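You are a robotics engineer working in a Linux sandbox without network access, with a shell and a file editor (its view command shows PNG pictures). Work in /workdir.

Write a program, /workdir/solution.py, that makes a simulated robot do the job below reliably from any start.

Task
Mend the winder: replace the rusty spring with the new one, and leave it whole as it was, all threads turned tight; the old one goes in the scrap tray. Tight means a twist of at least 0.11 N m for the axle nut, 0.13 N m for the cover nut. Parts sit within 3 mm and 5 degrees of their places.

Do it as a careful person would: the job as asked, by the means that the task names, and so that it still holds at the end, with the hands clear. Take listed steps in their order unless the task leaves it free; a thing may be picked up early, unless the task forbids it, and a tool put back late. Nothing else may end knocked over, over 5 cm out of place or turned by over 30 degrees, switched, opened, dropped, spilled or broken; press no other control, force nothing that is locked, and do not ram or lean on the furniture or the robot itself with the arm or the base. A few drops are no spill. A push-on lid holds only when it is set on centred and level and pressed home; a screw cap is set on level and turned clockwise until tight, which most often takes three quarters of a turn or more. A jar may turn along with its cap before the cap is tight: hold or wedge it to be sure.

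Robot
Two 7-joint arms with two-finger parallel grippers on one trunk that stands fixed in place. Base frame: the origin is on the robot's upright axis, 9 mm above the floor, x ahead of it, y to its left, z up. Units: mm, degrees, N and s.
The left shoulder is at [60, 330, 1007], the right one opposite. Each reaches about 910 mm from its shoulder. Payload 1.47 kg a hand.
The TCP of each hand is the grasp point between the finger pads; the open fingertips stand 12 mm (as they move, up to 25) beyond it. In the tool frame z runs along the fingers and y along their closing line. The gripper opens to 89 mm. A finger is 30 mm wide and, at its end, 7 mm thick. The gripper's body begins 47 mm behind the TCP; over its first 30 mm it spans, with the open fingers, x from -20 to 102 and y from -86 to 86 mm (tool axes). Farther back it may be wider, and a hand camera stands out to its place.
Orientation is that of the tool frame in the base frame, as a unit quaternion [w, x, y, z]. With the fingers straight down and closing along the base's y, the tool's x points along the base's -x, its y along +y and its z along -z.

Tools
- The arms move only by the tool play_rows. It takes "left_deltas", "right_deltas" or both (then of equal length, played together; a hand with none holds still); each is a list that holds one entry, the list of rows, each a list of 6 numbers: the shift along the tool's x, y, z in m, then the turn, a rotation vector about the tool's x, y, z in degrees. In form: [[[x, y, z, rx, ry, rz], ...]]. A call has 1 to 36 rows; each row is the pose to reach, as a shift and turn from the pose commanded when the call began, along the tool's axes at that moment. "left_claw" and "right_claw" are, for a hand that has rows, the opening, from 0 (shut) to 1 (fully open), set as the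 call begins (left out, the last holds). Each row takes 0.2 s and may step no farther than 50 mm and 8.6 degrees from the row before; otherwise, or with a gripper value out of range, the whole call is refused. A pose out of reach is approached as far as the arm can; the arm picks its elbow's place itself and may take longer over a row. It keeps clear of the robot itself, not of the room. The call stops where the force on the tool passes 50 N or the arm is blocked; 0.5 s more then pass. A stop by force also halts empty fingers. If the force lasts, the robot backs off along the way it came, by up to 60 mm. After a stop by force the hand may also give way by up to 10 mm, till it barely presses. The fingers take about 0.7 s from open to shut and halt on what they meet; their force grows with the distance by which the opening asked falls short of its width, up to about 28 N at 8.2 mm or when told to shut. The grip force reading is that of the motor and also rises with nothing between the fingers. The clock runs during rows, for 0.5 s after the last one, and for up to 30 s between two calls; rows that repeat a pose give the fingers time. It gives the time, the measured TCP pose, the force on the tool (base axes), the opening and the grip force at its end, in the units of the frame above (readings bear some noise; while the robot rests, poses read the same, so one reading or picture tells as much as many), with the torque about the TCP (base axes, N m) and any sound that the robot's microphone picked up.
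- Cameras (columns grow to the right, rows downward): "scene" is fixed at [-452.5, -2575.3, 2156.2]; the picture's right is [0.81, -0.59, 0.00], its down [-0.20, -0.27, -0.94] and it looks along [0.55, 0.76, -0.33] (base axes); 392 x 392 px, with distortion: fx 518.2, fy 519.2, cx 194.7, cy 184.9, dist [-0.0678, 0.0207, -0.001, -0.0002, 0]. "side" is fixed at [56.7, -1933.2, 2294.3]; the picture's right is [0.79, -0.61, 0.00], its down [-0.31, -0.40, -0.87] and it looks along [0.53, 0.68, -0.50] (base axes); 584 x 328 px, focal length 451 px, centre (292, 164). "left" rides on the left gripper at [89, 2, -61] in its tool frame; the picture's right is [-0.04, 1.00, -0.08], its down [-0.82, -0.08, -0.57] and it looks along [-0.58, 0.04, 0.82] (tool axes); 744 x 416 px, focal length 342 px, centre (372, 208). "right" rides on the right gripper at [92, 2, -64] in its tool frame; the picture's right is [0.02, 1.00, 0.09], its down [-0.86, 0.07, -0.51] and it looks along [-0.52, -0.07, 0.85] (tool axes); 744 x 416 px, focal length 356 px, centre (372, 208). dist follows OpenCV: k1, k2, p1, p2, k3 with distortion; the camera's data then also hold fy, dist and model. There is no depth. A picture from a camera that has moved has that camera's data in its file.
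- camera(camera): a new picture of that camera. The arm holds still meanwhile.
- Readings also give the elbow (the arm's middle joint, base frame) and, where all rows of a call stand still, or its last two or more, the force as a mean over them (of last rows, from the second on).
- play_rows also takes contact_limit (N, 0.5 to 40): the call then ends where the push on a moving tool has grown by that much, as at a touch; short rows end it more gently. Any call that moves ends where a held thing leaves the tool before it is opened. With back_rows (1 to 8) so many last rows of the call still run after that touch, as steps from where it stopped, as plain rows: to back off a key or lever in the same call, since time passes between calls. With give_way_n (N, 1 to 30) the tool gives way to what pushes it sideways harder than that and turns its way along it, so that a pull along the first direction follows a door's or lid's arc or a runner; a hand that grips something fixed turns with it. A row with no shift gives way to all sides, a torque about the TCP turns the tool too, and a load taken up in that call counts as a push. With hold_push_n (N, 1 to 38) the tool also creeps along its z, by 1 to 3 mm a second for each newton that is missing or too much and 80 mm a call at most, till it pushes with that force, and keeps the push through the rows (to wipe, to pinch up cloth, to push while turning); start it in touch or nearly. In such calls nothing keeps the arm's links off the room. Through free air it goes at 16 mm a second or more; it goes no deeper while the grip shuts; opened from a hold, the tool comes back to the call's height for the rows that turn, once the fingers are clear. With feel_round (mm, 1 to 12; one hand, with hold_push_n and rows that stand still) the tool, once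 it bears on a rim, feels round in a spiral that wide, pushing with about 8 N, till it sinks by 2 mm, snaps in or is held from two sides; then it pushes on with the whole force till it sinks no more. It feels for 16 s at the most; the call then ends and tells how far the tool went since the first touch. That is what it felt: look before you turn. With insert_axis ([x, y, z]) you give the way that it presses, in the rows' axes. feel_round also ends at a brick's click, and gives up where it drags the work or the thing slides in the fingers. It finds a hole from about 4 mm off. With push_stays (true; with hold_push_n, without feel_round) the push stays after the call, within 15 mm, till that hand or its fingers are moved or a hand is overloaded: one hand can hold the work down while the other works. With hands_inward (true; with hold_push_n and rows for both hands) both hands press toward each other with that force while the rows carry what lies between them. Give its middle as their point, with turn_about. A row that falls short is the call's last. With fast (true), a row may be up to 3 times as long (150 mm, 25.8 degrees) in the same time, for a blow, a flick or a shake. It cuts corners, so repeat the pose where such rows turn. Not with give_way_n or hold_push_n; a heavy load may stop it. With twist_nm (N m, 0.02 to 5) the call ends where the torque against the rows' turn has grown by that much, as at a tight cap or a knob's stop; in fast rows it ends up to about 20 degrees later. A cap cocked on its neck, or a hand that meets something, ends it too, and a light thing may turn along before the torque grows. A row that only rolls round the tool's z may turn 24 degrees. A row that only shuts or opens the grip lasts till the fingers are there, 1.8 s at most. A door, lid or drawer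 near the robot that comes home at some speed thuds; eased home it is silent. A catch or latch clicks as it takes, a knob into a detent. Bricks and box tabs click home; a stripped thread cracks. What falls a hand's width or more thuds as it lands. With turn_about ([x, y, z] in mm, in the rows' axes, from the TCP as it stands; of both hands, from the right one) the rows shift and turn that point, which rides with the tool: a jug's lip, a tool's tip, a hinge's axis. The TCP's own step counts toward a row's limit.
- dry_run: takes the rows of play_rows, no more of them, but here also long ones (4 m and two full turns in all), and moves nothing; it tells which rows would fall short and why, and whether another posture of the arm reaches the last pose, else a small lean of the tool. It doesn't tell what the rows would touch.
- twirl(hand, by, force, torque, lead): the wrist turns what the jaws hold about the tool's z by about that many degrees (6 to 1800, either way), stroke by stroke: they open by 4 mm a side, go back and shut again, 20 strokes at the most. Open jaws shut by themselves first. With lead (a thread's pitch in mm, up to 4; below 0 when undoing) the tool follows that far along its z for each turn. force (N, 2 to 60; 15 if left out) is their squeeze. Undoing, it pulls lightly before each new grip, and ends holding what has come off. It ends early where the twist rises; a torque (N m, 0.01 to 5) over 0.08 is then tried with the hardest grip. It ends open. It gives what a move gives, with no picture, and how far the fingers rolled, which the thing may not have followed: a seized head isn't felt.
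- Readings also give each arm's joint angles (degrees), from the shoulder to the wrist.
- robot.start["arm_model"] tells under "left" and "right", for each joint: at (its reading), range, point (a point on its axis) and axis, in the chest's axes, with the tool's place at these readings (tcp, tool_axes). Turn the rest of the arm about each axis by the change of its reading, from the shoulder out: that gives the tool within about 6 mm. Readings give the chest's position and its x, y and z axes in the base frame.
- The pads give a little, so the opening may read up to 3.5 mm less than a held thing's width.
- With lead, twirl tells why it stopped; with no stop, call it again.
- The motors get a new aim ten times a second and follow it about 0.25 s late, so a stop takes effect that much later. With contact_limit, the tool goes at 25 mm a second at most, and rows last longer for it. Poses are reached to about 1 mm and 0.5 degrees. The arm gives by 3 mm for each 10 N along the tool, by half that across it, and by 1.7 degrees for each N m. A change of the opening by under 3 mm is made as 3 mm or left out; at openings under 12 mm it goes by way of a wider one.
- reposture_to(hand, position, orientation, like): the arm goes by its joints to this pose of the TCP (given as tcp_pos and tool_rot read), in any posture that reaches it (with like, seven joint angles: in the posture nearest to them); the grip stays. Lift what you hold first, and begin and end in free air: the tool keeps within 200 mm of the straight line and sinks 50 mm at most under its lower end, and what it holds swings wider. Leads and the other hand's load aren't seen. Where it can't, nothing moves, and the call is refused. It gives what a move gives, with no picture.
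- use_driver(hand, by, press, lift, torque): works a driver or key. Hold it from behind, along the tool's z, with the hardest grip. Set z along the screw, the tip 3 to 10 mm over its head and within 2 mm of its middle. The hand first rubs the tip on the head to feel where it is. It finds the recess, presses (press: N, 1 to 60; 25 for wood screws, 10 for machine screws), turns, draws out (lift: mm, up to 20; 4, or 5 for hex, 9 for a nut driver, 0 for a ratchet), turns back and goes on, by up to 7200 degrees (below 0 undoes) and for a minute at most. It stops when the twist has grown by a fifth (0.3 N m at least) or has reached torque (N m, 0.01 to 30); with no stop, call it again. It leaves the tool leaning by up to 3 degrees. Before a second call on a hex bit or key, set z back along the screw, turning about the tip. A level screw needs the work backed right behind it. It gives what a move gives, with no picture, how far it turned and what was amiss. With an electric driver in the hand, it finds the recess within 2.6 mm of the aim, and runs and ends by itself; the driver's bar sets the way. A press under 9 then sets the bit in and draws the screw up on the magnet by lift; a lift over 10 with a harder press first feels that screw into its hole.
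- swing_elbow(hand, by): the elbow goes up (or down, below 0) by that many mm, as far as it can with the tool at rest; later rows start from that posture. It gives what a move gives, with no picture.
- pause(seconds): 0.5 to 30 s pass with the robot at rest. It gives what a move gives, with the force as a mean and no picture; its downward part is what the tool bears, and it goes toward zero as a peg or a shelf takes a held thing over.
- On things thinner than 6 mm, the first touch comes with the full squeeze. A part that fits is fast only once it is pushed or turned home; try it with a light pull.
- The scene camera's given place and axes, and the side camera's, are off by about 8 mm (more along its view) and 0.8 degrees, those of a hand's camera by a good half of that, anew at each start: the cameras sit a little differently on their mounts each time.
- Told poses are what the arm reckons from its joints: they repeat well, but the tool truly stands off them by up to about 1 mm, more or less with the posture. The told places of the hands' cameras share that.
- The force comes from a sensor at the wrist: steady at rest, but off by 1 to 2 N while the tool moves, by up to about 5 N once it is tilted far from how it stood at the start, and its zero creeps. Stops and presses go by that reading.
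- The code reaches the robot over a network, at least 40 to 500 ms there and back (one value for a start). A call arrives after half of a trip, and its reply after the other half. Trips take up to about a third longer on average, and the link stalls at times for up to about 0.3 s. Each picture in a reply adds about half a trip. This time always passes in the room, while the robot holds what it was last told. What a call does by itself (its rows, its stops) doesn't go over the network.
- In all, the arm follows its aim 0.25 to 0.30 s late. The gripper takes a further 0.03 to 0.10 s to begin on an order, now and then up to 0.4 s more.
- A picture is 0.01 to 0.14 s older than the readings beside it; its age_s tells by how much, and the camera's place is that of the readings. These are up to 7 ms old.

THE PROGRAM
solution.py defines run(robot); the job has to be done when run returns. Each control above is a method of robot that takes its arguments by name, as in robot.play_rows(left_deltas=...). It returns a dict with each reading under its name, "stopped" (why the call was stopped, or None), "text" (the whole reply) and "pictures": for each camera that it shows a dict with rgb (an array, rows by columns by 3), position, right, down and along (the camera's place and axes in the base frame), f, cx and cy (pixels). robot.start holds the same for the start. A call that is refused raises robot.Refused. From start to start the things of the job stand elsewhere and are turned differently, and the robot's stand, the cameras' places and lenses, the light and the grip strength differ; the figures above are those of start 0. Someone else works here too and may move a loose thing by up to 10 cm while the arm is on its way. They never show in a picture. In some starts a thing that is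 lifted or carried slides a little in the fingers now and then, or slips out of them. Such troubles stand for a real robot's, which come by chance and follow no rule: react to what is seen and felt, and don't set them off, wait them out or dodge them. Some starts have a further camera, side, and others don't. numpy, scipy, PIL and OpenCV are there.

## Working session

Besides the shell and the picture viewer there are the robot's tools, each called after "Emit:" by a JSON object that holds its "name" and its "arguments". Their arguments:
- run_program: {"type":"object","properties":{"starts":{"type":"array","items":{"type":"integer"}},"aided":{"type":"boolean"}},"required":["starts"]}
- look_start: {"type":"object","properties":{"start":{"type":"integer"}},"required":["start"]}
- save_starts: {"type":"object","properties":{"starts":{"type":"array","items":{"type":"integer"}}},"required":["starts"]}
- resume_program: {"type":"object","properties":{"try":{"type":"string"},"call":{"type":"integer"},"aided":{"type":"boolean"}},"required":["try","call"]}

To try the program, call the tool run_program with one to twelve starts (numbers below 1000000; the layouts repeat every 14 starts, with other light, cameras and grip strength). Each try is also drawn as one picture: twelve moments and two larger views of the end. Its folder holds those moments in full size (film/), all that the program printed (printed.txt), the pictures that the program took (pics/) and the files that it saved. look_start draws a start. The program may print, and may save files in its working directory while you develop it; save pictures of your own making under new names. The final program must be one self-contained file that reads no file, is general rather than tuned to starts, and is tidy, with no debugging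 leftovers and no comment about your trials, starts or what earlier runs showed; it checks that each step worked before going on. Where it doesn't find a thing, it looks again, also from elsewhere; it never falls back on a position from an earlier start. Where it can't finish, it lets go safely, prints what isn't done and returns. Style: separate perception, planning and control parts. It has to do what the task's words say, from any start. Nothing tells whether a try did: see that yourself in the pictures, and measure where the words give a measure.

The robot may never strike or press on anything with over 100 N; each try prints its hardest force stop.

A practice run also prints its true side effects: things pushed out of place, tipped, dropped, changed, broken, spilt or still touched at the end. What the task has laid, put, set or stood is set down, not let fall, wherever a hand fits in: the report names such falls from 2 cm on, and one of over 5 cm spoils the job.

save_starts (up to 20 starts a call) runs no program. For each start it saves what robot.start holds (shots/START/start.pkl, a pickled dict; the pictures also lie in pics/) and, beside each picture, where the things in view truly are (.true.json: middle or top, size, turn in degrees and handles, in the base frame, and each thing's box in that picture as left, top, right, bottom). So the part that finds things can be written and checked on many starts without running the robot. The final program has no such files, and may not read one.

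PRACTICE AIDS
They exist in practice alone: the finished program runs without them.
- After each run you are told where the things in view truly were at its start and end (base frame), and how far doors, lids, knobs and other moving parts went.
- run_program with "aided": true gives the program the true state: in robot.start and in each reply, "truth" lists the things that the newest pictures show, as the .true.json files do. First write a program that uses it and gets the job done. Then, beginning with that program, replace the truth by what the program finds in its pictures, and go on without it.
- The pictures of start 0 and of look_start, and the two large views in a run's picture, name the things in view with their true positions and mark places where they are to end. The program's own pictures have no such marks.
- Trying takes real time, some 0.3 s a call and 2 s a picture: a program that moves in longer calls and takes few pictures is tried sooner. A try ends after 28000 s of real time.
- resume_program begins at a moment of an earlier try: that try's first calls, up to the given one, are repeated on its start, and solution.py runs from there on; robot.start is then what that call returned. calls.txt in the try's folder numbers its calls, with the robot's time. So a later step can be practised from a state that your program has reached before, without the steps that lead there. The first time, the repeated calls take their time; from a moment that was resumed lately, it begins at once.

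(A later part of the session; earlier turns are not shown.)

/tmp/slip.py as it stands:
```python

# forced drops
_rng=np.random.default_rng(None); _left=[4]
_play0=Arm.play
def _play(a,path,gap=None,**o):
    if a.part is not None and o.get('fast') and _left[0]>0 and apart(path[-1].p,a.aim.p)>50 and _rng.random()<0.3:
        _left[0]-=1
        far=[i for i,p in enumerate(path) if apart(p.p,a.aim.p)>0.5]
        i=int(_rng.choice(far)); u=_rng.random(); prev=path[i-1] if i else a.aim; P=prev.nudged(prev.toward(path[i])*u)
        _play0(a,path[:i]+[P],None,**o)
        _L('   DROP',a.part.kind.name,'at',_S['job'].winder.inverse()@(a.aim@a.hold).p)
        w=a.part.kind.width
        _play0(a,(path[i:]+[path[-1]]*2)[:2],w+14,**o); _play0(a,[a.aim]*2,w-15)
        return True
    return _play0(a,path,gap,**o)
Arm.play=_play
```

```bash
cd /workdir && cat src/f_arm.py; cat runs/038_start4009/printed.txt; cat dev/build.sh dev/harness.py dev/slip.sh dev/slip.py dev/rs.py dev/ed.py dev/lg.py
```

```text
# ======================================================================================
# Control
# ======================================================================================

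OPEN = 89.0
TORQUE_MARGINS = (0.08, 0.07, 0.06, 0.05, 0.04, 0.03, 0.02)  # sought beyond tight; less each time the pads slip
JAM_TORQUE = 0.15
WORK_POSTURE = (0.0, 15.0, 0.0, 95.0, 0.0, 68.0, 0.0)


class Mishap(Exception):
    """A step didn't work, and may be tried again."""


class Failure(Exception):
    """The job can't go on."""


class Arm:
    """One arm with its gripper and camera."""

    def __init__(self, robot, hand):
        self.robot, self.hand = robot, hand
        start = robot.start
        self.reach = Reach(np.add(start["chest position"], start["arm_model"][hand]["point"][1]))
        self.read(start)
        self.aim = self.pose
        self.lens = self.pose.inverse() @ camera_pose(start["pictures"][hand])
        self.mount = mount_from_fingers(View(start["pictures"][hand], self.pose, self.gap, np.zeros(6)))
        self.part = None  # the part in the hand,
        self.hold = None  # and its pose in the tool frame

    def read(self, reply):
        w, x, y, z = reply[f"{self.hand}_tool_rot"]
        self.pose = Pose(reply[f"{self.hand}_tcp_pos"], Rotation.from_quat([x, y, z, w]).as_matrix())
        self.gap = reply[f"{self.hand}_finger_gap"]
        self.force = np.array(reply.get(f"{self.hand}_mean force", reply[f"{self.hand}_wrist_force"]), float)
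        self.torque = np.array(reply[f"{self.hand}_torque"], float)
        self.twisted = abs(reply[f"{self.hand}_joint angles"][4]) > 95

    def look(self):
        picture = self.robot.camera(camera=self.hand)["pictures"][self.hand]
        mount = np.zeros(6) if self.mount is None else self.mount
        return View(picture, camera_pose(picture) @ self.lens.inverse(), self.gap, mount)

    def unfold(self):
        """Goes to rest in the posture that puts the camera on the far side of the hand."""
        goal = self.reach.rest()
        x, y, z, w = Rotation.from_matrix(goal.R).as_quat().tolist()
        self.read(self.robot.reposture_to(hand=self.hand, position=goal.p.tolist(), orientation=[w, x, y, z],
                                          like=list(WORK_POSTURE)))
        self.aim = self.pose

    def play(self, path, gap=None, **options):
        """Plays a list of poses; tells whether the call was stopped."""
        steps = [self.aim.inverse() @ pose for pose in path]
        options[f"{self.hand}_deltas"] = [[np.r_[step.p / 1000, rotation_vector(step.R)].tolist() for step in steps]]
        if gap is not None:
            options[f"{self.hand}_claw"] = min(1.0, gap / OPEN)
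        reply = self.robot.play_rows(**options)
        self.read(reply)
        self.aim = self.pose if reply["stopped"] or "hold_push_n" in options else path[-1]
        return bool(reply["stopped"])

    def move(self, *goals, gap=None):
        """Goes through free air from goal to goal, easing into and out of each leg."""
        path, start = [], self.aim
        for goal in goals:
            turn = goal.yaw - start.yaw  # the long way round if need be, as the wrist has its stop behind
            change = start.toward(goal.swung(-turn, goal.p))
            length, angle = np.linalg.norm(change[:3]), math.hypot(turn, np.linalg.norm(change[3:]))
            count = math.ceil(max(1, length / 30, math.sqrt(length / 4), angle / 10))
            for share in (1 - np.cos(np.linspace(0, math.pi, count + 1)[1:])) / 2:
                pose = start.nudged(change * share)
                path.append(pose.swung(turn * share, pose.p))
            start = goal
        for first in range(0, len(path), 36):
            if self.play(path[first:first + 36], gap, fast=True):
                self.check_load()
                raise Mishap("a move was stopped")
        self.check_load()
        error = self.aim.toward(self.pose)
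        if np.linalg.norm(error) < 3:
            self.aim = self.aim.nudged(0.35 * error)  # takes out a lasting offset, but not the scatter
            return
        self.aim = self.pose
        self.slide(goals[-1].p)
        if np.linalg.norm(goals[-1].toward(self.pose)) > 5:
            raise Mishap("a move fell short")

    def travel(self, goal, clear, gap=None):
        """Goes up, across with the TCP at least at the height clear, and down to the goal."""
        corners = [pose.at_height(clear) for pose in (self.aim, goal) if pose.p[2] < clear - 1]
        self.move(*corners, goal, gap=gap)

    def grip(self, gap):
        self.play([self.aim] * 3, gap)

    def slide(self, point, limit=3.0, gentle=0.0):
        """Goes straight to a point, the last gentle mm slowly; tells whether it met something."""
        way = point - self.aim.p
        path, length = [], np.linalg.norm(way)
        left = length
        while left > 0.01:
            left -= min(left, 1.2) if left < gentle + 1.2 else min(5.0, left - gentle)
            path.append(self.aim.shifted(way * (1 - left / length)))
        met = any(self.play(path[first:first + 36], contact_limit=limit) for first in range(0, len(path), 36))
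        self.check_load()
        return met

    def press(self, feel=0):
        """Presses the held part down lightly, and feels round so many mm for its hole."""
        spiral = {"feel_round": feel} if feel else {}
        self.play([self.aim] * 5, hold_push_n=5 if feel else 7, insert_axis=(-UP @ self.aim.R).tolist(), **spiral)
        self.check_load()

    def stand_off(self, gap):
        """Opens wide and rises a little to find the arm's aim again, which a press leaves some mm off."""
        self.grip(gap)
        self.play([self.aim.raised(5)] * 3)
        self.aim = self.pose

    def drag(self, way):
        """Goes a level way while pressing down lightly."""
        path = [self.aim] * 5 + [self.aim.shifted(way * share) for share in np.linspace(0, 1, 10)]
        self.play(path, hold_push_n=5, insert_axis=(-UP @ self.aim.R).tolist())

    def swing(self, axis, angle, rise=0.0, gap=None, pace=25.0, **options):
        """Turns about the vertical through a point, after setting the fingers if a gap is given."""
        count = max(1, math.ceil(abs(angle) / pace))
        shares = np.arange(0 if gap is not None else 1, count + 1) / count
        path = [self.aim.swung(angle * share, axis).raised(rise * share) for share in shares]
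        return self.play(path, gap, fast=pace > 8.5, **options)

    def relieve(self, free_force, tolerance=1.2):
        """Gives way sideways till the gripped thing no longer pushes on the hand."""
        for _ in range(4):
            push = (self.force - free_force) * (1, 1, 0)
            if np.linalg.norm(push) < tolerance:
                break
            self.play([self.aim.shifted(np.clip(0.18 * push, -1.5, 1.5))] * 3)

    def twist(self, axis):
        """The torque on the tool about the vertical through a point."""
        return self.torque[2] + np.cross(self.pose.p - axis, self.force)[2] / 1000

    def holds(self, kind):
        return abs(self.gap - kind.width) < 3.5

    def check_load(self):
        if self.part is not None and not self.holds(self.part.kind):
            part, self.part = self.part, None
            part.pose = self.pose @ self.hold
            raise Mishap(f"the {part.kind.name} slipped out")


While trying to take off the axle nut: the axle nut slipped out.
While trying to take off the axle nut: the axle nut lay on its side.
While trying to take off the axle nut: the axle nut lay on its side.
While trying to take off the axle nut: the axle nut lay on its side.
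While trying to take off the axle nut: the axle nut lay on its side.
While trying to take off the axle nut: the axle nut lay on its side.
While trying to take off the axle nut: the axle nut lay on its side.
While trying to take off the axle nut: the axle nut lay on its side.
While trying to take off the axle nut: the axle nut lay on its side.
While trying to take off the axle nut: the axle nut lay on its side.
While trying to take off the axle nut: the axle nut lay on its side.
While trying to take off the axle nut: the axle nut lay on its side.
While trying to take off the axle nut: the axle nut lay on its side.
Stopping: could not take off the axle nut.
Not done: take off the axle nut; take off the reel; take off the rusty spring; lay the rusty spring in the scrap tray; fit the new spring; fit the reel; fit the axle nut; fit the cover; fit the cover nut; fit the cover nut; see that the rusty spring is still in the tray.
cd /workdir
if [ "$1" = final ]; then cat src/*.py > solution.py; else cat src/*.py dev/harness.py $1 > solution.py; fi
python -c "import ast;ast.parse(open('solution.py').read())"; wc -l solution.py


# ---------------- dev harness (not part of the final program) ----------------
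import pickle as _pk, sys as _sys, traceback as _tb, time as _time
_log=open('log.txt','w'); _S=dict(n=0,pic=0,t=0,truth=None,job=None)
np.set_printoptions(precision=1,suppress=True,linewidth=220)
_print=print
def _L(*a): _print(*a,file=_log,flush=True)
def print(*a):
    _L('!!',*a)
    if not a[0].startswith('While'): _print('[t%.0f c%d]'%(_S['t'],_S['n']),a[0][:70])
def _who():
    f=_sys._getframe(2); names=[]
    while f:
        if f.f_code.co_name not in ('run','mend','attempt','play','<genexpr>','<listcomp>','_run','w','travel','_look','call','_play','_att'): names.append(f.f_code.co_name)
        if f.f_code.co_name=='run': break
        f=f.f_back
    return '<'.join(names[:3])
class _Robot:
    def __init__(s,r): s.r=r; s.start=r.start; s.Refused=r.Refused
    def __getattr__(s,name):
        def call(**k):
            _S['n']+=1
            if _S['t']>_S.get('tmax',1800) or _S['pic']>_S.get('pmax',170): raise SystemError('too long')
            try: r=getattr(s.r,name)(**k)
            except Exception as e: _L(_S['n'],name,'EXC',e); raise
            if name=='camera': _S['truth']=r.get('truth'); _S['picture']=r['pictures'][k['camera']]; return r
            h=k.get('hand') or ('left' if 'left_deltas' in k else 'right'); _S['t']=r['t']
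            w,x,y,z=r[h+'_tool_rot']; P=Pose(r[h+'_tcp_pos'],Rotation.from_quat([x,y,z,w]).as_matrix())
            ex=' | '.join(l for l in r['text'].split('\n') if l and not l.startswith(('right_','chest','left_','t:','stopped in','left joints','right joints','head pan','stops so far')))
            _L(_S['n'],'t%.0f'%r['t'],h[0].upper(),_who(),P.p,'y%.1f l%.1f'%(P.yaw,P.lean),'g%.1f'%r[h+'_finger_gap'],'F',np.array(r.get(h+'_mean force',r[h+'_wrist_force'])),'Tz%.2f'%r[h+'_torque'][2],
               'J',[round(v) for v in r[h+'_joint angles']],('STOP '+r['stopped'].replace('stopped in row','').replace('(left hand)','').replace('(right hand)','')[:70]) if r['stopped'] else '',ex[:230])
            return r
        return call
_NAMES={'reel':'strap reel','cover':'winder cover'}
def _true(name,near):
    best=None
    for t in _S['truth'] or []:
        if t['name']==_NAMES.get(name,name):
            T=Pose.level([*t['centre'][:2],t['centre'][2]-t['size'][2]/2 ],t['yaw'])
            if name in('cover','winder housing'): T=T@Pose((-22,0,0))
            if best is None or apart(T.p,near)<apart(best[0].p,near): best=(T,t['tilt'])
    return best
def _err(tag,name,pose,near=None):
    t=_true(name,pose.p if pose is not None else near if near is not None else (0,0))
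    _L('   =',tag,name,None if pose is None else '%s y%.1f l%.1f'%(pose.p,pose.yaw,pose.lean),'' if t is None else ('true %s y%.0f tilt %s'%(t[0].p,t[0].yaw,t[1])+('' if pose is None else ' ERR %s'%(pose.p-t[0].p))))
_look0=Arm.look
def _look(s):
    v=_look0(s); _S['pic']+=1; p=dict(_S['picture']); p['jpg']=cv2.imencode('.jpg',p.pop('rgb'),[cv2.IMWRITE_JPEG_QUALITY,97,cv2.IMWRITE_JPEG_SAMPLING_FACTOR,cv2.IMWRITE_JPEG_SAMPLING_FACTOR_444])[1]
    j=_S['job']; who=_who()
    _pk.dump(dict(pic=p,tool=(v.tool.p,v.tool.R),gap=v.gap,mount=s.mount,truth=_S['truth'],who=who,step=_S.get('step'),hand=s.hand,call=_S['n'],part=s.part and s.part.kind.name,hold=s.hold and (s.hold.p,s.hold.R),winder=j.winder and (j.winder.p,j.winder.R)),open('v%03d.pkl'%_S['pic'],'wb'))
    hs=[t for t in _S['truth'] or [] if t['name']=='winder housing']
    _L(_S['n'],'PIC v%03d'%_S['pic'],who,*[('housing',t['centre'],t['yaw'],t['tilt']) for t in hs]); return v
Arm.look=_look
def _wrap(name,rep):
    f=globals()[name]
    def w(*a,**k):
        r=f(*a,**k); rep(r,*a); return r
    globals()[name]=w
_wrap('spot',lambda r,v,k,near,span,*a:_err('spot%d z%.0f'%(span,near[2]),k.name,r,near))
_wrap('search',lambda r,v,k,near,*a:_err('search'+'^'*k.on_head,k.name,r,near.p))
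_wrap('plan_grip',lambda r,reach,*a:_L('   grip',reach.shoulder[1]>0 and 'L' or 'R',r and '%.0f y%.0f t%.0f room%.1f'%(r.cost,r.yaw,r.tilt,r.room)) if a[1] else 0)
for _n in ('plan_righting','plan_freeing'): _wrap(_n,lambda r,*a,_n=_n:_L('   shove',_n,r and (r.start.p,'y%.0f l%.0f'%(r.start.yaw,r.start.lean),r.way)))
_wrap('measure',lambda r,v,k,g,*a:_err('measure',k.name,r,g.p))
_wrap('measure_held',lambda r,v,k,e:(_err('held',k.name,r,e.p),_err('  expected',k.name,e)))
_wrap('measure_winder',lambda r,*a:_err('winder','winder housing',r))
_wrap('spot_tray',lambda r,*a:_err('tray','scrap tray',r))
_wrap('mount_from_fingers',lambda r,*a:_L('   mount',None if r is None else r.round(2).tolist()))
_wrap('mount_from_cover',lambda r,*a:(_L('   mount',r[0].round(2).tolist(),'support %.2f'%r[1].support),_err('calib','cover',r[1].pose)))
_wrap('measure_rise',lambda r,v,k,seat:_err('rise %s'%(r and round(r,1)),k.name,seat.raised(r or 0)))
_wrap('plan_spot',lambda r,*a:_L('   spot',a[3].name,r))
_RESUME=None
_d=lambda P:None if P is None else (P.p.tolist(),P.R.tolist())
_u=lambda d:None if d is None else Pose(d[0],np.array(d[1]))
def _state(j):
    if j.winder is None: return None
    return dict(k=_S['k'],n=_S['n'],main=j.main.hand,winder=_d(j.winder),level=j.level,tray=_d(j.tray),parts=[_d(p.pose) for p in j.stack+[j.old,j.new]],
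        centre=j.board.centre.tolist(),bare=np.packbits(j.board.bare).tobytes(),arms=[dict(shoulder=a.reach.shoulder.tolist(),aim=_d(a.aim),lens=_d(a.lens),mount=a.mount.tolist(),gap=a.gap) for a in j.arms])
def _restore(j,d):
    _S['n']=d['n']; j.main=[a for a in j.arms if a.hand==d['main']][0]; j.winder=_u(d['winder']); j.level=d['level']; j.tray=_u(d['tray'])
    for p,q in zip(j.stack+[j.old,j.new],d['parts']): p.pose=_u(q)
    b=j.board=BoardMap.__new__(BoardMap); b.centre=np.array(d['centre']); st=np.arange(-round(b.SPAN/b.CELL),round(b.SPAN/b.CELL)+1)*b.CELL; x,y=np.meshgrid(st,st); b.points=np.stack([x,y,0*x],-1)+b.centre
    b.bare=np.unpackbits(np.frombuffer(d['bare'],np.uint8))[:x.size].reshape(x.shape)>0; b.wood=b.bare.copy()
_init0=Arm.__init__
def _init(a,robot,hand):
    if not _RESUME: return _init0(a,robot,hand)
    d=_RESUME['arms'][hand=='right']; a.robot,a.hand=robot,hand; a.reach=Reach(np.array(d['shoulder'])); a.aim=a.pose=_u(d['aim']); a.lens=_u(d['lens']); a.mount=np.array(d['mount']); a.gap=d['gap']; a.part=a.hold=None; a.twisted=False; a.force=a.torque=np.zeros(3)
Arm.__init__=_init
_att0=Job.attempt
def _att(s,name,*a):
    _S['k']=_S.get('k',-1)+1
    if _RESUME:
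        if _S['k']<_RESUME['k']: return
        if _S['k']>=_RESUME['k']+_RESUME['count']: return
        if _S['k']==_RESUME['k']: _restore(s,_RESUME)
    _pk.dump(_state(s),open('state%02d.pkl'%_S['k'],'wb'))
    _S['job']=s; _S['step']=name; _L('##',_S['k'],name,'call',_S['n'],'t',_S['t'],'cpu %.0f'%_time.process_time()); return _att0(s,name,*a)
Job.attempt=_att
_run=run
def run(robot):
    try: _run(_Robot(robot))
    except Exception: _L(_tb.format_exc()); _print(_tb.format_exc()[-150:])
# usage: slip.sh run_start step count seed ndrops prob
cd /workdir; sed "s/SEED/$4/;s/COUNT/$5/;s/PROB/$6/" dev/slip.py > /tmp/slip.py
if [ "$1" = all ]; then sh dev/build.sh /tmp/slip.py; else python dev/rs.py $1 $2 $3 /tmp/slip.py; fi

# forced drops
_rng=np.random.default_rng(SEED); _left=[COUNT]
_play0=Arm.play
def _play(a,path,gap=None,**o):
    if a.part is not None and o.get('fast') and _left[0]>0 and apart(path[-1].p,a.aim.p)>50 and _rng.random()<PROB:
        _left[0]-=1
        far=[i for i,p in enumerate(path) if apart(p.p,a.aim.p)>0.5]
        i=int(_rng.choice(far)); u=_rng.random(); prev=path[i-1] if i else a.aim; P=prev.nudged(prev.toward(path[i])*u)
        _play0(a,path[:i]+[P],None,**o)
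        _L('   DROP',a.part.kind.name,'at',_S['job'].winder.inverse()@(a.aim@a.hold).p)
        w=a.part.kind.width
        _play0(a,(path[i:]+[path[-1]]*2)[:2],w+14,**o); _play0(a,[a.aim]*2,w-15)
        return True
    return _play0(a,path,gap,**o)
Arm.play=_play
# usage: rs.py run_start k [count] -> builds solution.py that resumes at step k
import sys,pickle,os,zlib,base64
r=sys.argv[1].replace('_','_start'); d=pickle.load(open(f'/workdir/runs/{r}/state{int(sys.argv[2]):02d}.pkl','rb')); d['count']=int(sys.argv[3]) if len(sys.argv)>3 else 99
extra=open(sys.argv[4]).read() if len(sys.argv)>4 else ''
open('/tmp/rs.py','w').write('import zlib,base64\n_RESUME=_pk.loads(zlib.decompress(base64.b64decode(%r)))\n'%base64.b64encode(zlib.compress(pickle.dumps(d)))+extra)
os.system('sh /workdir/dev/build.sh /tmp/rs.py'); print('try',r,'call',d['n'])
def ed(f,*pairs):
    f='/workdir/'+f; s=open(f).read()
    for a,b in zip(pairs[::2],pairs[1::2]):
        assert s.count(a)==1,(f,s.count(a),a[:70]); s=s.replace(a,b)
    open(f,'w').write(s)
def edf(f,name,new):
    """replace a whole def (method or function)"""
    import re
    f='/workdir/'+f; s=open(f).read(); m=re.search(r'^( *)def %s\('%name,s,re.M); assert m,name
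    ind=len(m.group(1)); rest=s[m.end():]; e=re.search(r'\n\n+(?= {0,%d}\S)|\n*\Z'%ind,rest)
    new=new.strip('\n')
    s=s[:m.start()]+new+rest[e.start():] if new else s[:m.start()]+rest[e.end():]
    open(f,'w').write(s)
# usage: lg.py run_start from to [width]
import sys,re
r=sys.argv[1].replace('_','_start'); a,b=int(sys.argv[2]),int(sys.argv[3]); w=int(sys.argv[4]) if len(sys.argv)>4 else 170; n=0
for l in open(f'/workdir/runs/{r}/log.txt'):
    m=re.match(r'(\d+) ',l)
    if m: n=int(m.group(1))
    if a<=n<=b:
        l=re.sub(r' J \[[^\]]*\]','',l.rstrip()); l=re.sub(r' +',' ',l).replace('[ ','[').replace(' ]',']').replace("('housing', ",'(h ').replace(': the force on the tool changed by as much as','force')
        print(l[:w])
```

```bash
cd /workdir && ls runs/038_start4009 runs/038_start4009/pics | tr '\n' ' '; wc -l runs/038_start4009/calls.txt; cut -c1-110 runs/038_start4009/calls.txt | sed -n 150,290p
```

```text
runs/038_start4009: calls.txt film film.png pics printed.txt solution.py  runs/038_start4009/pics: 000_left.json 000_left.png 000_right.json 000_right.png 000_scene.json 000_scene.png 000_side.json 000_side.png 005_left.json 005_left.png 007_left.json 007_left.png 010_left.json 010_left.png 012_left.json 012_left.png 014_left.json 014_left.png 017_left.json 017_left.png 019_left.json 019_left.png 022_left.json 022_left.png 024_left.json 024_left.png 077_left.json 077_left.png 080_left.json 080_left.png 146_left.json 146_left.png 148_left.json 148_left.png 160_left.json 160_left.png 162_left.json 162_left.png 199_left.json 199_left.png 201_left.json 201_left.png 204_left.json 204_left.png 206_left.json 206_left.png 218_left.json 218_left.png 220_left.json 220_left.png 222_left.json 222_left.png 224_left.json 224_left.png 227_left.json 227_left.png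 229_left.json 229_left.png 231_left.json 231_left.png 233_left.json 233_left.png 235_left.json 235_left.png 238_left.json 238_left.png 240_left.json 240_left.png 242_left.json 242_left.png 244_left.json 244_left.png 246_left.json 246_left.png 248_left.json 248_left.png 251_left.json 251_left.png 253_left.json 253_left.png 255_left.json 255_left.png 257_left.json 257_left.png 259_left.json 259_left.png 261_left.json 261_left.png 263_left.json 263_left.png 266_left.json 266_left.png 268_left.json 268_left.png 270_left.json 270_left.png 272_left.json 272_left.png 274_left.json 274_left.png 277_left.json 277_left.png 279_left.json 279_left.png 281_left.json 281_left.png 283_left.json 283_left.png 285_left.json 285_left.png 287_left.json 287_left.png 246 runs/038_start4009/calls.txt
150 320.8 s play_rows
151 322.2 s play_rows
152 323.3 s play_rows
153 324.6 s play_rows
154 326.0 s play_rows
155 327.3 s play_rows
156 328.4 s play_rows
157 329.4 s play_rows
158 330.5 s play_rows
159 333.8 s play_rows
160 335.6 s play_rows
161 337.0 s play_rows
162 337.9 s play_rows
163 339.6 s play_rows
164 339.7 s camera
165 341.4 s play_rows
166 341.5 s camera
167 345.7 s play_rows
168 345.8 s camera
169 347.6 s play_rows
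170 347.7 s camera
171 348.9 s play_rows
172 350.7 s play_rows
173 352.0 s play_rows
174 353.4 s play_rows
175 355.7 s play_rows
176 358.0 s play_rows
177 362.0 s play_rows
178 363.4 s play_rows
179 364.9 s play_rows
180 366.8 s play_rows
181 366.9 s camera
182 368.6 s play_rows
183 368.7 s camera
184 373.9 s play_rows
185 374.0 s camera
186 382.3 s play_rows
187 382.4 s camera
188 384.2 s play_rows
189 384.3 s camera
190 389.5 s play_rows
191 389.7 s camera
192 394.3 s play_rows
193 394.4 s camera
194 396.1 s play_rows
195 396.3 s camera
196 400.9 s play_rows
197 401.0 s camera
198 405.5 s play_rows
199 405.6 s camera
200 407.4 s play_rows
201 407.5 s camera
202 412.1 s play_rows
203 412.2 s camera
204 416.6 s play_rows
205 416.7 s camera
206 418.4 s play_rows
207 418.5 s camera
208 423.2 s play_rows
209 423.3 s camera
210 427.6 s play_rows
211 427.7 s camera
212 429.5 s play_rows
213 429.6 s camera
214 434.1 s play_rows
215 434.2 s camera
216 438.6 s play_rows
217 438.7 s camera
218 440.5 s play_rows
219 440.6 s camera
220 444.8 s play_rows
221 444.9 s camera
222 449.3 s play_rows
223 449.4 s camera
224 451.1 s play_rows
225 451.2 s camera
226 456.4 s play_rows
227 456.5 s camera
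228 465.0 s play_rows
229 465.1 s camera
230 469.8 s play_rows
231 469.9 s camera
232 471.6 s play_rows
233 471.7 s camera
234 476.3 s play_rows
235 476.4 s camera
236 478.1 s play_rows
237 478.2 s camera
238 482.7 s play_rows
239 482.8 s camera
240 484.5 s play_rows
241 484.6 s camera
242 489.2 s play_rows
243 489.3 s camera
244 491.1 s play_rows
245 491.2 s camera
246 496.2 s play_rows
```

```bash
cd /workdir && python -c "
import cv2,numpy as np
ims=[cv2.imread(f'runs/038_start4009/pics/{n}_left.png')[::-1,::-1] for n in (283,285)]
ims=[cv2.resize(i[150:390,250:570],None,fx=2.3,fy=2.3,interpolation=cv2.INTER_CUBIC) for i in ims]
cv2.imwrite('view/a.png',np.hstack(ims))"; cat src/d_find.py
```

```text
MOUNT_SPREAD = (3, 3, 5, 0.3, 0.3, 0.3)


def mount_from_fingers(view):
    """How far the camera sits off its told place, by the look of the open fingers."""
    outline = finger_outline(view.gap)
    for start in sorted(itertools.product((0, -5, 5), (0, -5, 5), (0, -8, 8)), key=np.linalg.norm):
        start = np.array([*start, 0, 0, 0], float)
        x, support, visible = fit_edges(lambda by: [(view.remounted(start + by), outline, view.tool)],
                                        MOUNT_SPREAD, (20, 12, 8, 5, 3, 2))
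        if support > 0.85 and visible > 0.5:
            return start + x
    return None


def mount_from_cover(views, mount, cover):
    """Refines the camera's place and the cover's together, over views from several sides."""
    masked = [view.without_fingers() for view in views]

    def scene(by):
        fingers = [(view.remounted(mount + by[:6]), finger_outline(view.gap), view.tool) for view in views]
        return fingers + [(view.remounted(mount + by[:6]), COVER_TOP, cover.nudged(by[6:])) for view in masked]

    x, support, _ = fit_edges(scene, (1, 1, 1, 0.3, 0.3, 0.3, 3, 3, 3, 0, 0, 2), (5, 3, 2, 2))
    return mount + x[:6], Sighting(cover.nudged(x[6:]), support, 1.0)


def tints(colours):
    """Redness, blueness and lightness, as logarithms."""
    red, green, blue = np.moveaxis(2 * np.log(np.maximum(colours, 20)), -1, 0)
    return np.stack([red - green, blue - green, green], axis=-1)


def board_tint(view):
    """The tint of the wooden board in this view: that of its most orange large part."""
    seen = tints(view.image[::4, ::4]).reshape(-1, 3)
    warm = seen[(seen[:, 0] > 0) & (seen[:, 0] < 0.5) & (seen[:, 1] < -0.1) & (seen[:, 2] > 9.6)]
    if len(warm) < 100:
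        return np.median(seen, axis=0)
    depth = warm[:, 0] - warm[:, 1]
    return np.median(warm[depth > np.percentile(depth, 90) - 0.2], axis=0)


class TopView:
    """A view redrawn as from straight above, true to scale at the height of its centre.

    Its tints are taken against the board's, which undoes the camera's colour cast.
    """

    def __init__(self, view, centre, span, cell):
        steps = np.arange(-round(span / cell), round(span / cell) + 1) * cell
        x, y = np.meshgrid(steps, steps)
        self.points = np.stack([x, y, 0 * x], axis=-1) + centre
        self.cell = cell
        pixels = view.project(self.points)
        self.seen = view.shows(pixels)
        self.colours = view.colours(pixels)
        self.tints = tints(self.colours) - board_tint(view)

    def boxes(self, mask, least_area):
        """The middle, length, width and heading of the box round each patch of a mask."""
        mask = cv2.morphologyEx((mask & self.seen).astype(np.uint8), cv2.MORPH_OPEN, np.ones((3, 3), np.uint8))
        for contour in cv2.findContours(mask, cv2.RETR_EXTERNAL, cv2.CHAIN_APPROX_SIMPLE)[0]:
            if cv2.contourArea(contour) * self.cell ** 2 > least_area:
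                (x, y), (a, b), angle = cv2.minAreaRect(contour)
                middle = self.points[0, 0] + np.array([x, y, 0]) * self.cell
                yield middle, max(a, b) * self.cell, min(a, b) * self.cell, angle + (0 if a > b else 90)


def best_of(sightings, support, visible, near=None):
    """The pose of the best sighting that is good enough, or None; one that is near a given point counts for more."""

    def merit(one):
        return one.support - (0 if near is None else min(0.25, 0.05 * apart(one.pose.p, near)))

    good = [one for one in sightings if one.support > support and one.visible > visible]
    return max(good, key=merit).pose if good else None


def spot_cover(view):
    """The pose of the cover, wherever it lies in the view; its size gives its height."""
    depth = 250.0
    top = TopView(view, view.on_level(view.centre, view.camera.p[2] - depth), 420, 1.5)
    red, blue, light = np.moveaxis(top.tints, -1, 0)
    sightings = []
    for least_light in (0.15, 0.0):
        for middle, length, width, yaw in top.boxes((red > -0.32) & (blue > 0.11) & (light > least_light), 2500):
            if 1.15 < length / width < 1.65:
                middle = view.camera.p + (middle - view.camera.p) * 258 / (length + width)
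                for turn in (0, 180):
                    guess = Pose.level(middle, yaw + turn) @ Pose((-MIDDLE, 0, -23))
                    sightings.append(fit_pose([view], COVER_TOP, guess, (8, 8, 15, 0, 0, 4), (14, 9, 6, 4, 2.5, 2)))
    return best_of(sightings, 0.7, 0.7)


def tray_mask(view):
    return (tints(view.image)[..., 0] - board_tint(view)[0] > TRAY_REDNESS) & (view.clear > 0)


def shows_tray(view, pose):
    """Whether the tray, of which little may be seen, stands at this pose."""
    view = view.without_fingers()
    sighting = fit_silhouette(view, tray_mask(view), TRAY, pose)
    return sighting.support > 0.8 and apart(sighting.pose.p, pose.p) < 8


def spot_tray(view, level):
    """The pose of the red tray, which stands on the board, at the height level, or beside it."""
    view = view.without_fingers()
    red = tray_mask(view)
    top = TopView(view, view.on_level(view.centre, level + 20), 380, 1.5)
    boxes = [box for box in top.boxes(top.tints[..., 0] > TRAY_REDNESS, 2500) if box[1] < 150]
    for z, visible in ((level, 0.3), (level - BOARD_THICKNESS, 0.8)):
        pose = best_of([fit_silhouette(view, red, TRAY, Pose.level((*middle[:2], z), yaw + turn))
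                        for middle, _, _, yaw in boxes for turn in (0, -30, 30)], 0.9, visible)
        if pose is not None:
            return pose
    return None


def round_marks(view, kind, near, span, others=(), slack=0.0):
    """Where the round face of a part that stands within span of near seems to be, as (score, point).

    others are the middles of the faces of other parts, which are passed over. slack is
    the share by which the face may look larger, smaller or oval.
    """
    inner, outer, height = kind.face
    cell = 0.6 if span < 80 else 1.0
    top = TopView(view, near + UP * height, span + outer + 2, cell)
    dx, dy = (cv2.Sobel(top.colours, cv2.CV_32F, *order) / (8 * cell) for order in ((1, 0), (0, 1)))
    xx, yy, xy = (dx * dx).sum(2), (dy * dy).sum(2), (dx * dy).sum(2)
    weight = top.seen / (xx + yy + 30)

    steps = np.arange(-round(1.2 * outer / cell), round(1.2 * outer / cell) + 1) * cell
    x, y = np.meshgrid(steps, steps)
    radius, angle = np.hypot(x, y), np.arctan2(y, x)
    rims = sum(np.exp(-((radius - edge) / (0.7 + slack * edge)) ** 2) / math.sqrt(edge) for edge in (inner, outer))
    rims /= rims.sum()
    roundness = (cv2.filter2D((xx - yy) * weight, -1, rims * np.cos(2 * angle))
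                 + cv2.filter2D(2 * xy * weight, -1, rims * np.sin(2 * angle)))
    face = (radius > min(inner + 1, outer / 2)) & (radius < outer - 1)
    share = cv2.filter2D(top.seen.astype(np.float32), -1, face / face.sum())
    tint = cv2.filter2D(top.tints * top.seen[..., None], -1, face / face.sum()) / (share[..., None] + 1e-3)
    roundness *= ((tint > kind.tint[0]) & (tint < kind.tint[1])).all(2) & (apart(top.points, near) <= span)
    for other in others:
        roundness *= apart(top.points, view.on_level(view.project(other), near[2] + height)) > min(outer, 15)

    marks = []
    while len(marks) < 5 and roundness.max() > 0.2 - 2 * slack:
        marks.append((roundness.max(), top.points[np.unravel_index(roundness.argmax(), roundness.shape)]))
        roundness *= apart(top.points, marks[-1][1]) > 2.5 + 5 * slack * outer
    return marks


def spot(view, kind, near, span, others=()):
    """The pose of a part that stands upright at about the height of near and within span of it, or None."""
    view = view.without_fingers()
    if kind is COVER:
        pose = spot_cover(view)
        return pose if pose is not None and np.linalg.norm(pose.p - near) <= span else None
    spread = (2, 2, 0 if kind.thread else 4, 0, 0, 0)  # a nut is too small for its size to tell its height
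    return best_of([fit_pose([view], kind.outline, Pose(point - UP * kind.face[2]), spread, (4, 3, 2, 2))
                    for _, point in round_marks(view, kind, near, span, others)], 0.65, 0.6)


def measure(view, kind, guess):
    """The exact pose of a part whose height is known and whose place is nearly, or None."""
    view = view.without_fingers()
    if kind is COVER or guess.lean > 1:
        tip = 3 if guess.lean > 1 else 0
        spread = (3, 3, 1, tip, tip, 2 if kind is COVER else 0)
        return best_of([fit_pose([view], kind.outline, guess, spread, (9, 6, 4, 2.5, 2))], 0.55, 0.4)
    pose = spot(view, kind, guess.p, 10)
    if pose is None:
        return None
    face = UP * kind.face[2]
    start = Pose(view.on_level(view.project(pose.p + face), guess.p[2] + face[2]) - face)
    return fit_pose([view], kind.outline, start, (1, 1, 0, 0, 0, 0), (3, 2, 2)).pose


def is_overturned(view, kind, guess):
    """Whether a close view shows a nut the other way up than its kind says."""
    view = view.without_fingers()

    def support(side):
        starts = [Pose(point - guess.axis * side.face[2], guess.R) for _, point in round_marks(view, side, guess.p, 10)]
        fits = [fit_pose([view], side.outline, start, (2, 2, 2, 3, 3, 0)) for start in [guess, *starts]]
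        return max(fit.support for fit in fits) + 0.12 * side.on_head  # the collar's edge is faint

    return kind in OVERTURNED and support(OVERTURNED[kind]) > max(0.65, support(kind))


def specks(view, near, span):
    """The patches, of about a nut's size, that are bluer than all round them, as (score, point)."""
    top = TopView(view, near, span, 1.5)
    blueness = cv2.GaussianBlur(top.tints[..., 1] - top.tints[..., 0], (0, 0), 4)
    xx, yy, xy = (cv2.Sobel(blueness, -1, *order) for order in ((2, 0), (0, 2), (1, 1)))
    window = np.ones((9, 9), np.uint8)
    score = -(xx + yy + np.hypot(xx - yy, 2 * xy)) * cv2.erode(top.seen.astype(np.uint8), window)
    peaks = (score > 0.01) & (score == cv2.dilate(score, window))
    return sorted(zip(score[peaks], top.points[peaks]), key=lambda mark: -mark[0])[:20]


def triangulate(views, marks, level):
    """The places over the bench at which the rays of two views through their marks meet, the best first."""
    places = []
    for pair in sorted(itertools.product(*marks), key=lambda pair: -pair[0][0] - pair[1][0]):
        rays = [point - view.camera.p for view, (_, point) in zip(views, pair)]
        across = [np.eye(3) - np.outer(ray, ray) / (ray @ ray) for ray in rays]
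        place = np.linalg.lstsq(sum(across), sum(a @ view.camera.p for a, view in zip(across, views)), rcond=None)[0]
        miss = np.linalg.norm(across[0] @ (place - views[0].camera.p))
        if miss < 2 and -20 < place[2] - level < 95 and all(np.linalg.norm(place - other) > 5 for other in places):
            places.append(place)
    return places


def fit_toppled(views, kind, middle):
    """The best fit of a nut that lies on its side with the middle of its knob near a point."""
    half = np.mean(kind.drums[-1][1:])
    drums = np.array(kind.drums) - (0, half, half)

    def fit(pose):
        for reaches in ((7, 5, 3), (2, 2)):
            outlines = [turned_outline(drums, pose.inverse() @ view.camera.p) for view in views]
            x, support, visible = fit_edges(lambda by: [(*sight, pose.nudged(by)) for sight in zip(views, outlines)],
                                            (2, 2, 4, 10, 10, 12), reaches)
            pose = pose.nudged(x)
        return Sighting(pose, support, visible)

    fits = sorted((fit(Pose(middle, rotation(UP * bearing) @ rotation((0, lean, 0))))
                   for bearing in range(0, 360, 30) for lean in (90, 55)), key=lambda one: -one.support)
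    fits += [fit(one.pose @ Pose(R=rotation((turn, 0, 0)))) for one in fits[:2] for turn in (0, 180)]
    best = max(fits, key=lambda one: one.support)
    chance = max(0.0, np.median([one.support for one in fits]) - 0.5)  # any outline fits a fine pattern
    return Sighting(best.pose @ Pose(-UP * half), best.support - chance, best.visible)


def search_toppled(views, kind, near, others, least_support):
    """The pose of a nut that two views show on its side somewhere round near, or None."""
    middles = [middle for middle in triangulate(views, [specks(view, near + UP * 10, 190) for view in views], near[2])
               if all(np.linalg.norm(middle - other) > 26 for other in others)]
    sightings = [fit_toppled(views, kind, middle) for middle in middles[:12]]
    return best_of([one for one in sightings if one.pose.lean > TOPPLED], max(least_support, 0.66), 0.6)


def search(views, kind, near, others, least_support):
    """The pose of a part that two views show somewhere round near, at any height and maybe askew, or None."""
    views = [view.without_fingers() for view in views]
    marks = [[mark for z in (0, 20, 42) for mark in round_marks(view, kind, near.p + UP * z, 190, others, 0.05)]
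             for view in views]
    faces = triangulate(views, marks, near.p[2])

    def fits(tilts, turns, tip):
        spread = (3, 3, 6, tip, tip, 10 if kind is COVER else 0)
        reaches = (4, 3, 2, 2) if kind.thread else (12, 8, 6, 4, 2.5, 2)
        guesses = [Pose(face, rotation(tilt) @ rotation(UP * (near.yaw + turn)))
                   for face in faces[:4] for tilt in tilts for turn in turns]
        return [fit_pose(views, about_face, guess, spread, reaches) for guess in guesses]

    about_face = kind.outline - kind.face[2] * np.eye(11)[2]
    turns = (0, -15, 15, -30, 30) if kind is COVER else (0,)
    tilts = [rotation(UP * bearing) @ (tilt, 0, 0) for tilt in (14, 34) for bearing in range(tilt, 360, 60)]
    upright = fits([np.zeros(3)], turns, 0)
    askew = [] if best_of(upright, 0.88, 0.6) else fits(tilts, turns, 12)
    for sighting in askew:
        sighting.support -= 0.05
    pose = best_of(upright + [one for one in askew if one.pose.lean < 50], least_support, 0.6)
    if pose is not None:
        return pose @ Pose(-UP * kind.face[2])
    if kind.drums:
        return search_toppled(views, kind, near.p, others, least_support)
    return spot_cover(views[-1]) if kind is COVER else None


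def measure_rise(view, kind, seat):
    """How high over its seat a part stands on its pin, or None. The view has to be a slanting one."""
    view = view.without_fingers()
    pose = best_of([fit_pose([view], kind.outline, seat.raised(z), (0.15, 0.15, 3, 0, 0, 0), (3, 2, 2))
                    for z in (0, 3, 6, 10)], 0.5, 0.5)
    return None if pose is None else pose.p[2] - seat.p[2]


def measure_held(view, kind, expected):
    """The pose of the part between the fingers. It counts as having slid only where the view plainly says so."""
    view = view.without_fingers()
    spread = (1.5, 1.5, 1.5, 2, 2, 2) if kind is COVER else (1, 1, 0.5, 0, 0, 0)

    def fit(slide, tip, turn):
        closing = view.tool.R[:, 1]
        guess = expected.nudged(np.r_[np.cross(UP, closing) * slide, closing * tip + UP * turn])
        return fit_pose([view], kind.outline, guess, spread, (5, 3, 2, 2))

    turns = range(-15, 16, 3) if kind is COVER else (0,)
    return (best_of([fit(0, 0, 0)], 0.75 if kind is COVER else 0.5, 0.3)
            or best_of([fit(*by) for by in itertools.product((0, -3, 3, -6, 6), (0, -8, 8), turns)], 0.6, 0.3)
            or expected)


def measure_winder(view, winder, closed):
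    """The winder's pose by its cover or by the rim of its open housing, or None."""
    view = view.without_fingers()
    lift = 16 if closed else 0
    guess = winder.raised(lift)
    outline = closed_outline(guess.inverse() @ view.camera.p) if closed else HOUSING_RIM

    def fit(x, y):
        return fit_pose([view], outline, guess.shifted((x, y, 0)), (2, 2, 0.3, 0, 0, 1.5))

    shifts = itertools.product(range(-16, 17, 4), repeat=2)
    pose = best_of([fit(0, 0)], 0.75, 0.06) or best_of([fit(*shift) for shift in shifts], 0.55, 0.06, near=guess.p)
    return pose and pose.raised(-lift)


class BoardMap:
    """Where the board round the winder was bare when it was last seen, and where it ever was."""
    CELL, SPAN = 3.0, 420

    def __init__(self, view, centre):
        self.centre = centre
        self.points = TopView(view, centre, self.SPAN, self.CELL).points
        self.bare = np.zeros(self.points.shape[:2], bool)
        self.wood = self.bare.copy()
        self.update(view)

    def update(self, view):
        top = TopView(view.without_fingers(3), self.centre, self.SPAN, self.CELL)
        red, blue, light = np.moveaxis(top.tints, -1, 0)
        wood = ((abs(red) < 0.1) & (abs(blue) < 0.13) & (light > -0.45)).astype(np.uint8)
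        steep = top.seen & (apart(self.points, view.camera.p) < 1.2 * (view.camera.p[2] - self.centre[2]))
        self.bare[steep] = cv2.medianBlur(wood, 3)[steep] > 0
        self.wood |= self.bare

    def under(self, *solids):
        """The cells under convex solids."""
        covered = np.zeros(self.bare.shape, np.uint8)
        for solid in solids:
            cells = np.round((solid - self.points[0, 0])[:, :2] / self.CELL).astype(np.int32)
            cv2.fillConvexPoly(covered, cv2.convexHull(cells), 1)
        return covered > 0
```

View /workdir/view/a.png

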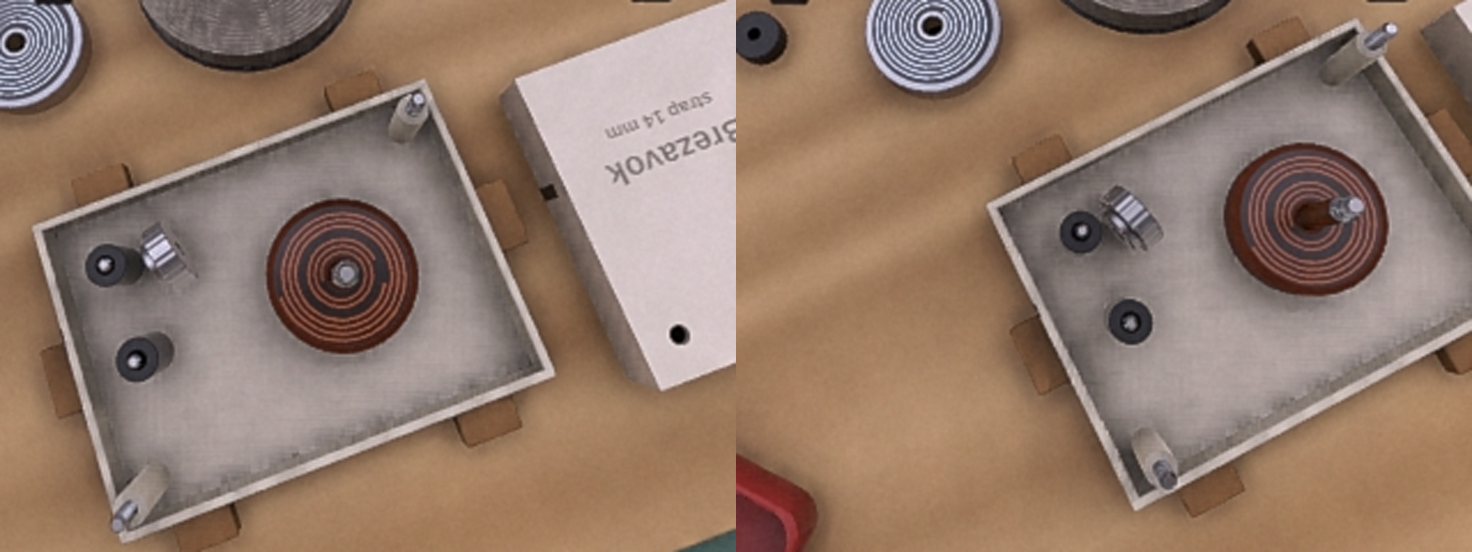

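```bash
cd /workdir && for r in runs/0{24,25,26,27,28,29,30,31,32,33,34,35,36,37,38}_*; do f=$r/log.txt; [ -f $f ] || f=$r/printed.txt; [ -f $f ] || continue; d=$(grep -c DROP $f); s=$(grep -h "While" $f | sed 's/!! //;s/While trying to //;s/: the [a-z ]*\(slipped out\|lay on its side\|stood on its head\|is not to be seen\)/: \1/' | uniq -c | awk '{$1=$1};1' | tr '\n' ';' | cut -c1-260); [ -n "$s" ] && echo "$(basename $r) drops=$d $s"; done
```

```text
027_start0 drops=3 12 drop cover nut: lay on its side.;6 take off the axle nut: lay on its side.;1 drop axle nut: lay on its side.;12 drop axle nut: a finger met something beside the axle nut.;
027_start11 drops=11 1 drop cover nut: lay on its side.;1 drop cover nut: the cover nut lies the other way up.;1 drop cover nut: tumbled.;1 drop cover nut: lay on its side.;1 drop cover nut: the fingers had no room round the cover nut.;1 drop cover nut: tumbled.;2 drop cover nut: 
027_start2 drops=20 1 drop cover nut: is not to be seen where it was.;1 drop cover nut: lay on its side.;1 drop cover nut: slipped out.;1 drop axle nut: the axle nut lies the other way up.;1 drop axle nut: slipped out.;1 drop axle nut: tumbled.;1 drop axle nut: the fingers had no
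027_start4 drops=17 1 take off cover nut: slipped out.;1 drop cover nut: lay on its side.;1 drop cover nut: the fingers missed the cover nut.;2 drop cover nut: lay on its side.;1 drop axle nut: slipped out.;1 drop axle nut: the fingers had no room round the axle nut.;12 drop axle
027_start7 drops=17 1 drop cover nut: the fingers had no room round the cover nut.;1 drop cover nut: lay on its side.;2 drop cover nut: the fingers had no room round the cover nut.;11 drop cover nut: lay on its side.;1 drop axle nut: the fingers had no room round the axle nut.;1 
027_start9 drops=19 1 drop cover nut: the cover nut lies the other way up.;1 drop cover nut: tumbled.;1 drop cover nut: lay on its side.;12 drop cover nut: the fingers had no room round the cover nut.;1 drop axle nut: the fingers had no room round the axle nut.;1 drop axle nut: t
028_start204 drops=0 1 fit the new spring: a finger met something beside the new spring.;1 fit the axle nut: slipped out.;
032_start203 drops=0 1 lay the rusty spring in the scrap tray: the fingers missed the rusty spring.;
032_start213 drops=0 1 fit the new spring: is not to be seen where it was.;
032_start219 drops=0 1 fit the cover nut: a move fell short.;
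032_start220 drops=0 1 lay the rusty spring in the scrap tray: is not to be seen where it was.;1 fit the cover nut: is not to be seen where it was.;
036_start224 drops=0 1 take off the cover nut: slipped out.;
036_start230 drops=0 1 take off the cover: slipped out.;
036_start231 drops=0 1 fit the cover nut: slipped out.;1 fit the cover nut: the cover nut lies the other way up.;1 fit the cover nut: stood on its head.;1 fit the cover nut: lay on its side.;
036_start233 drops=0 1 take off the reel: slipped out.;1 fit the reel: is not to be seen where it was.;
037_start300 drops=0 1 fit the axle nut: the fingers missed the axle nut.;
037_start304 drops=0 1 fit the cover nut: is not to be seen where it was.;
037_start309 drops=0 1 fit the new spring: is not to be seen where it was.;
038_start313 drops=0 1 lay the rusty spring in the scrap tray: is not to be seen where it was.;
038_start4002 drops=0 1 fit the reel: slipped out.;1 fit the cover: slipped out.;
038_start4003 drops=0 1 fit the cover nut: is not to be seen where it was.;
038_start4004 drops=0 1 take off the reel: slipped out.;
038_start4005 drops=0 1 take off the reel: slipped out.;1 fit the reel: slipped out.;
038_start4009 drops=0 1 take off the axle nut: slipped out.;12 take off the axle nut: lay on its side.;
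```

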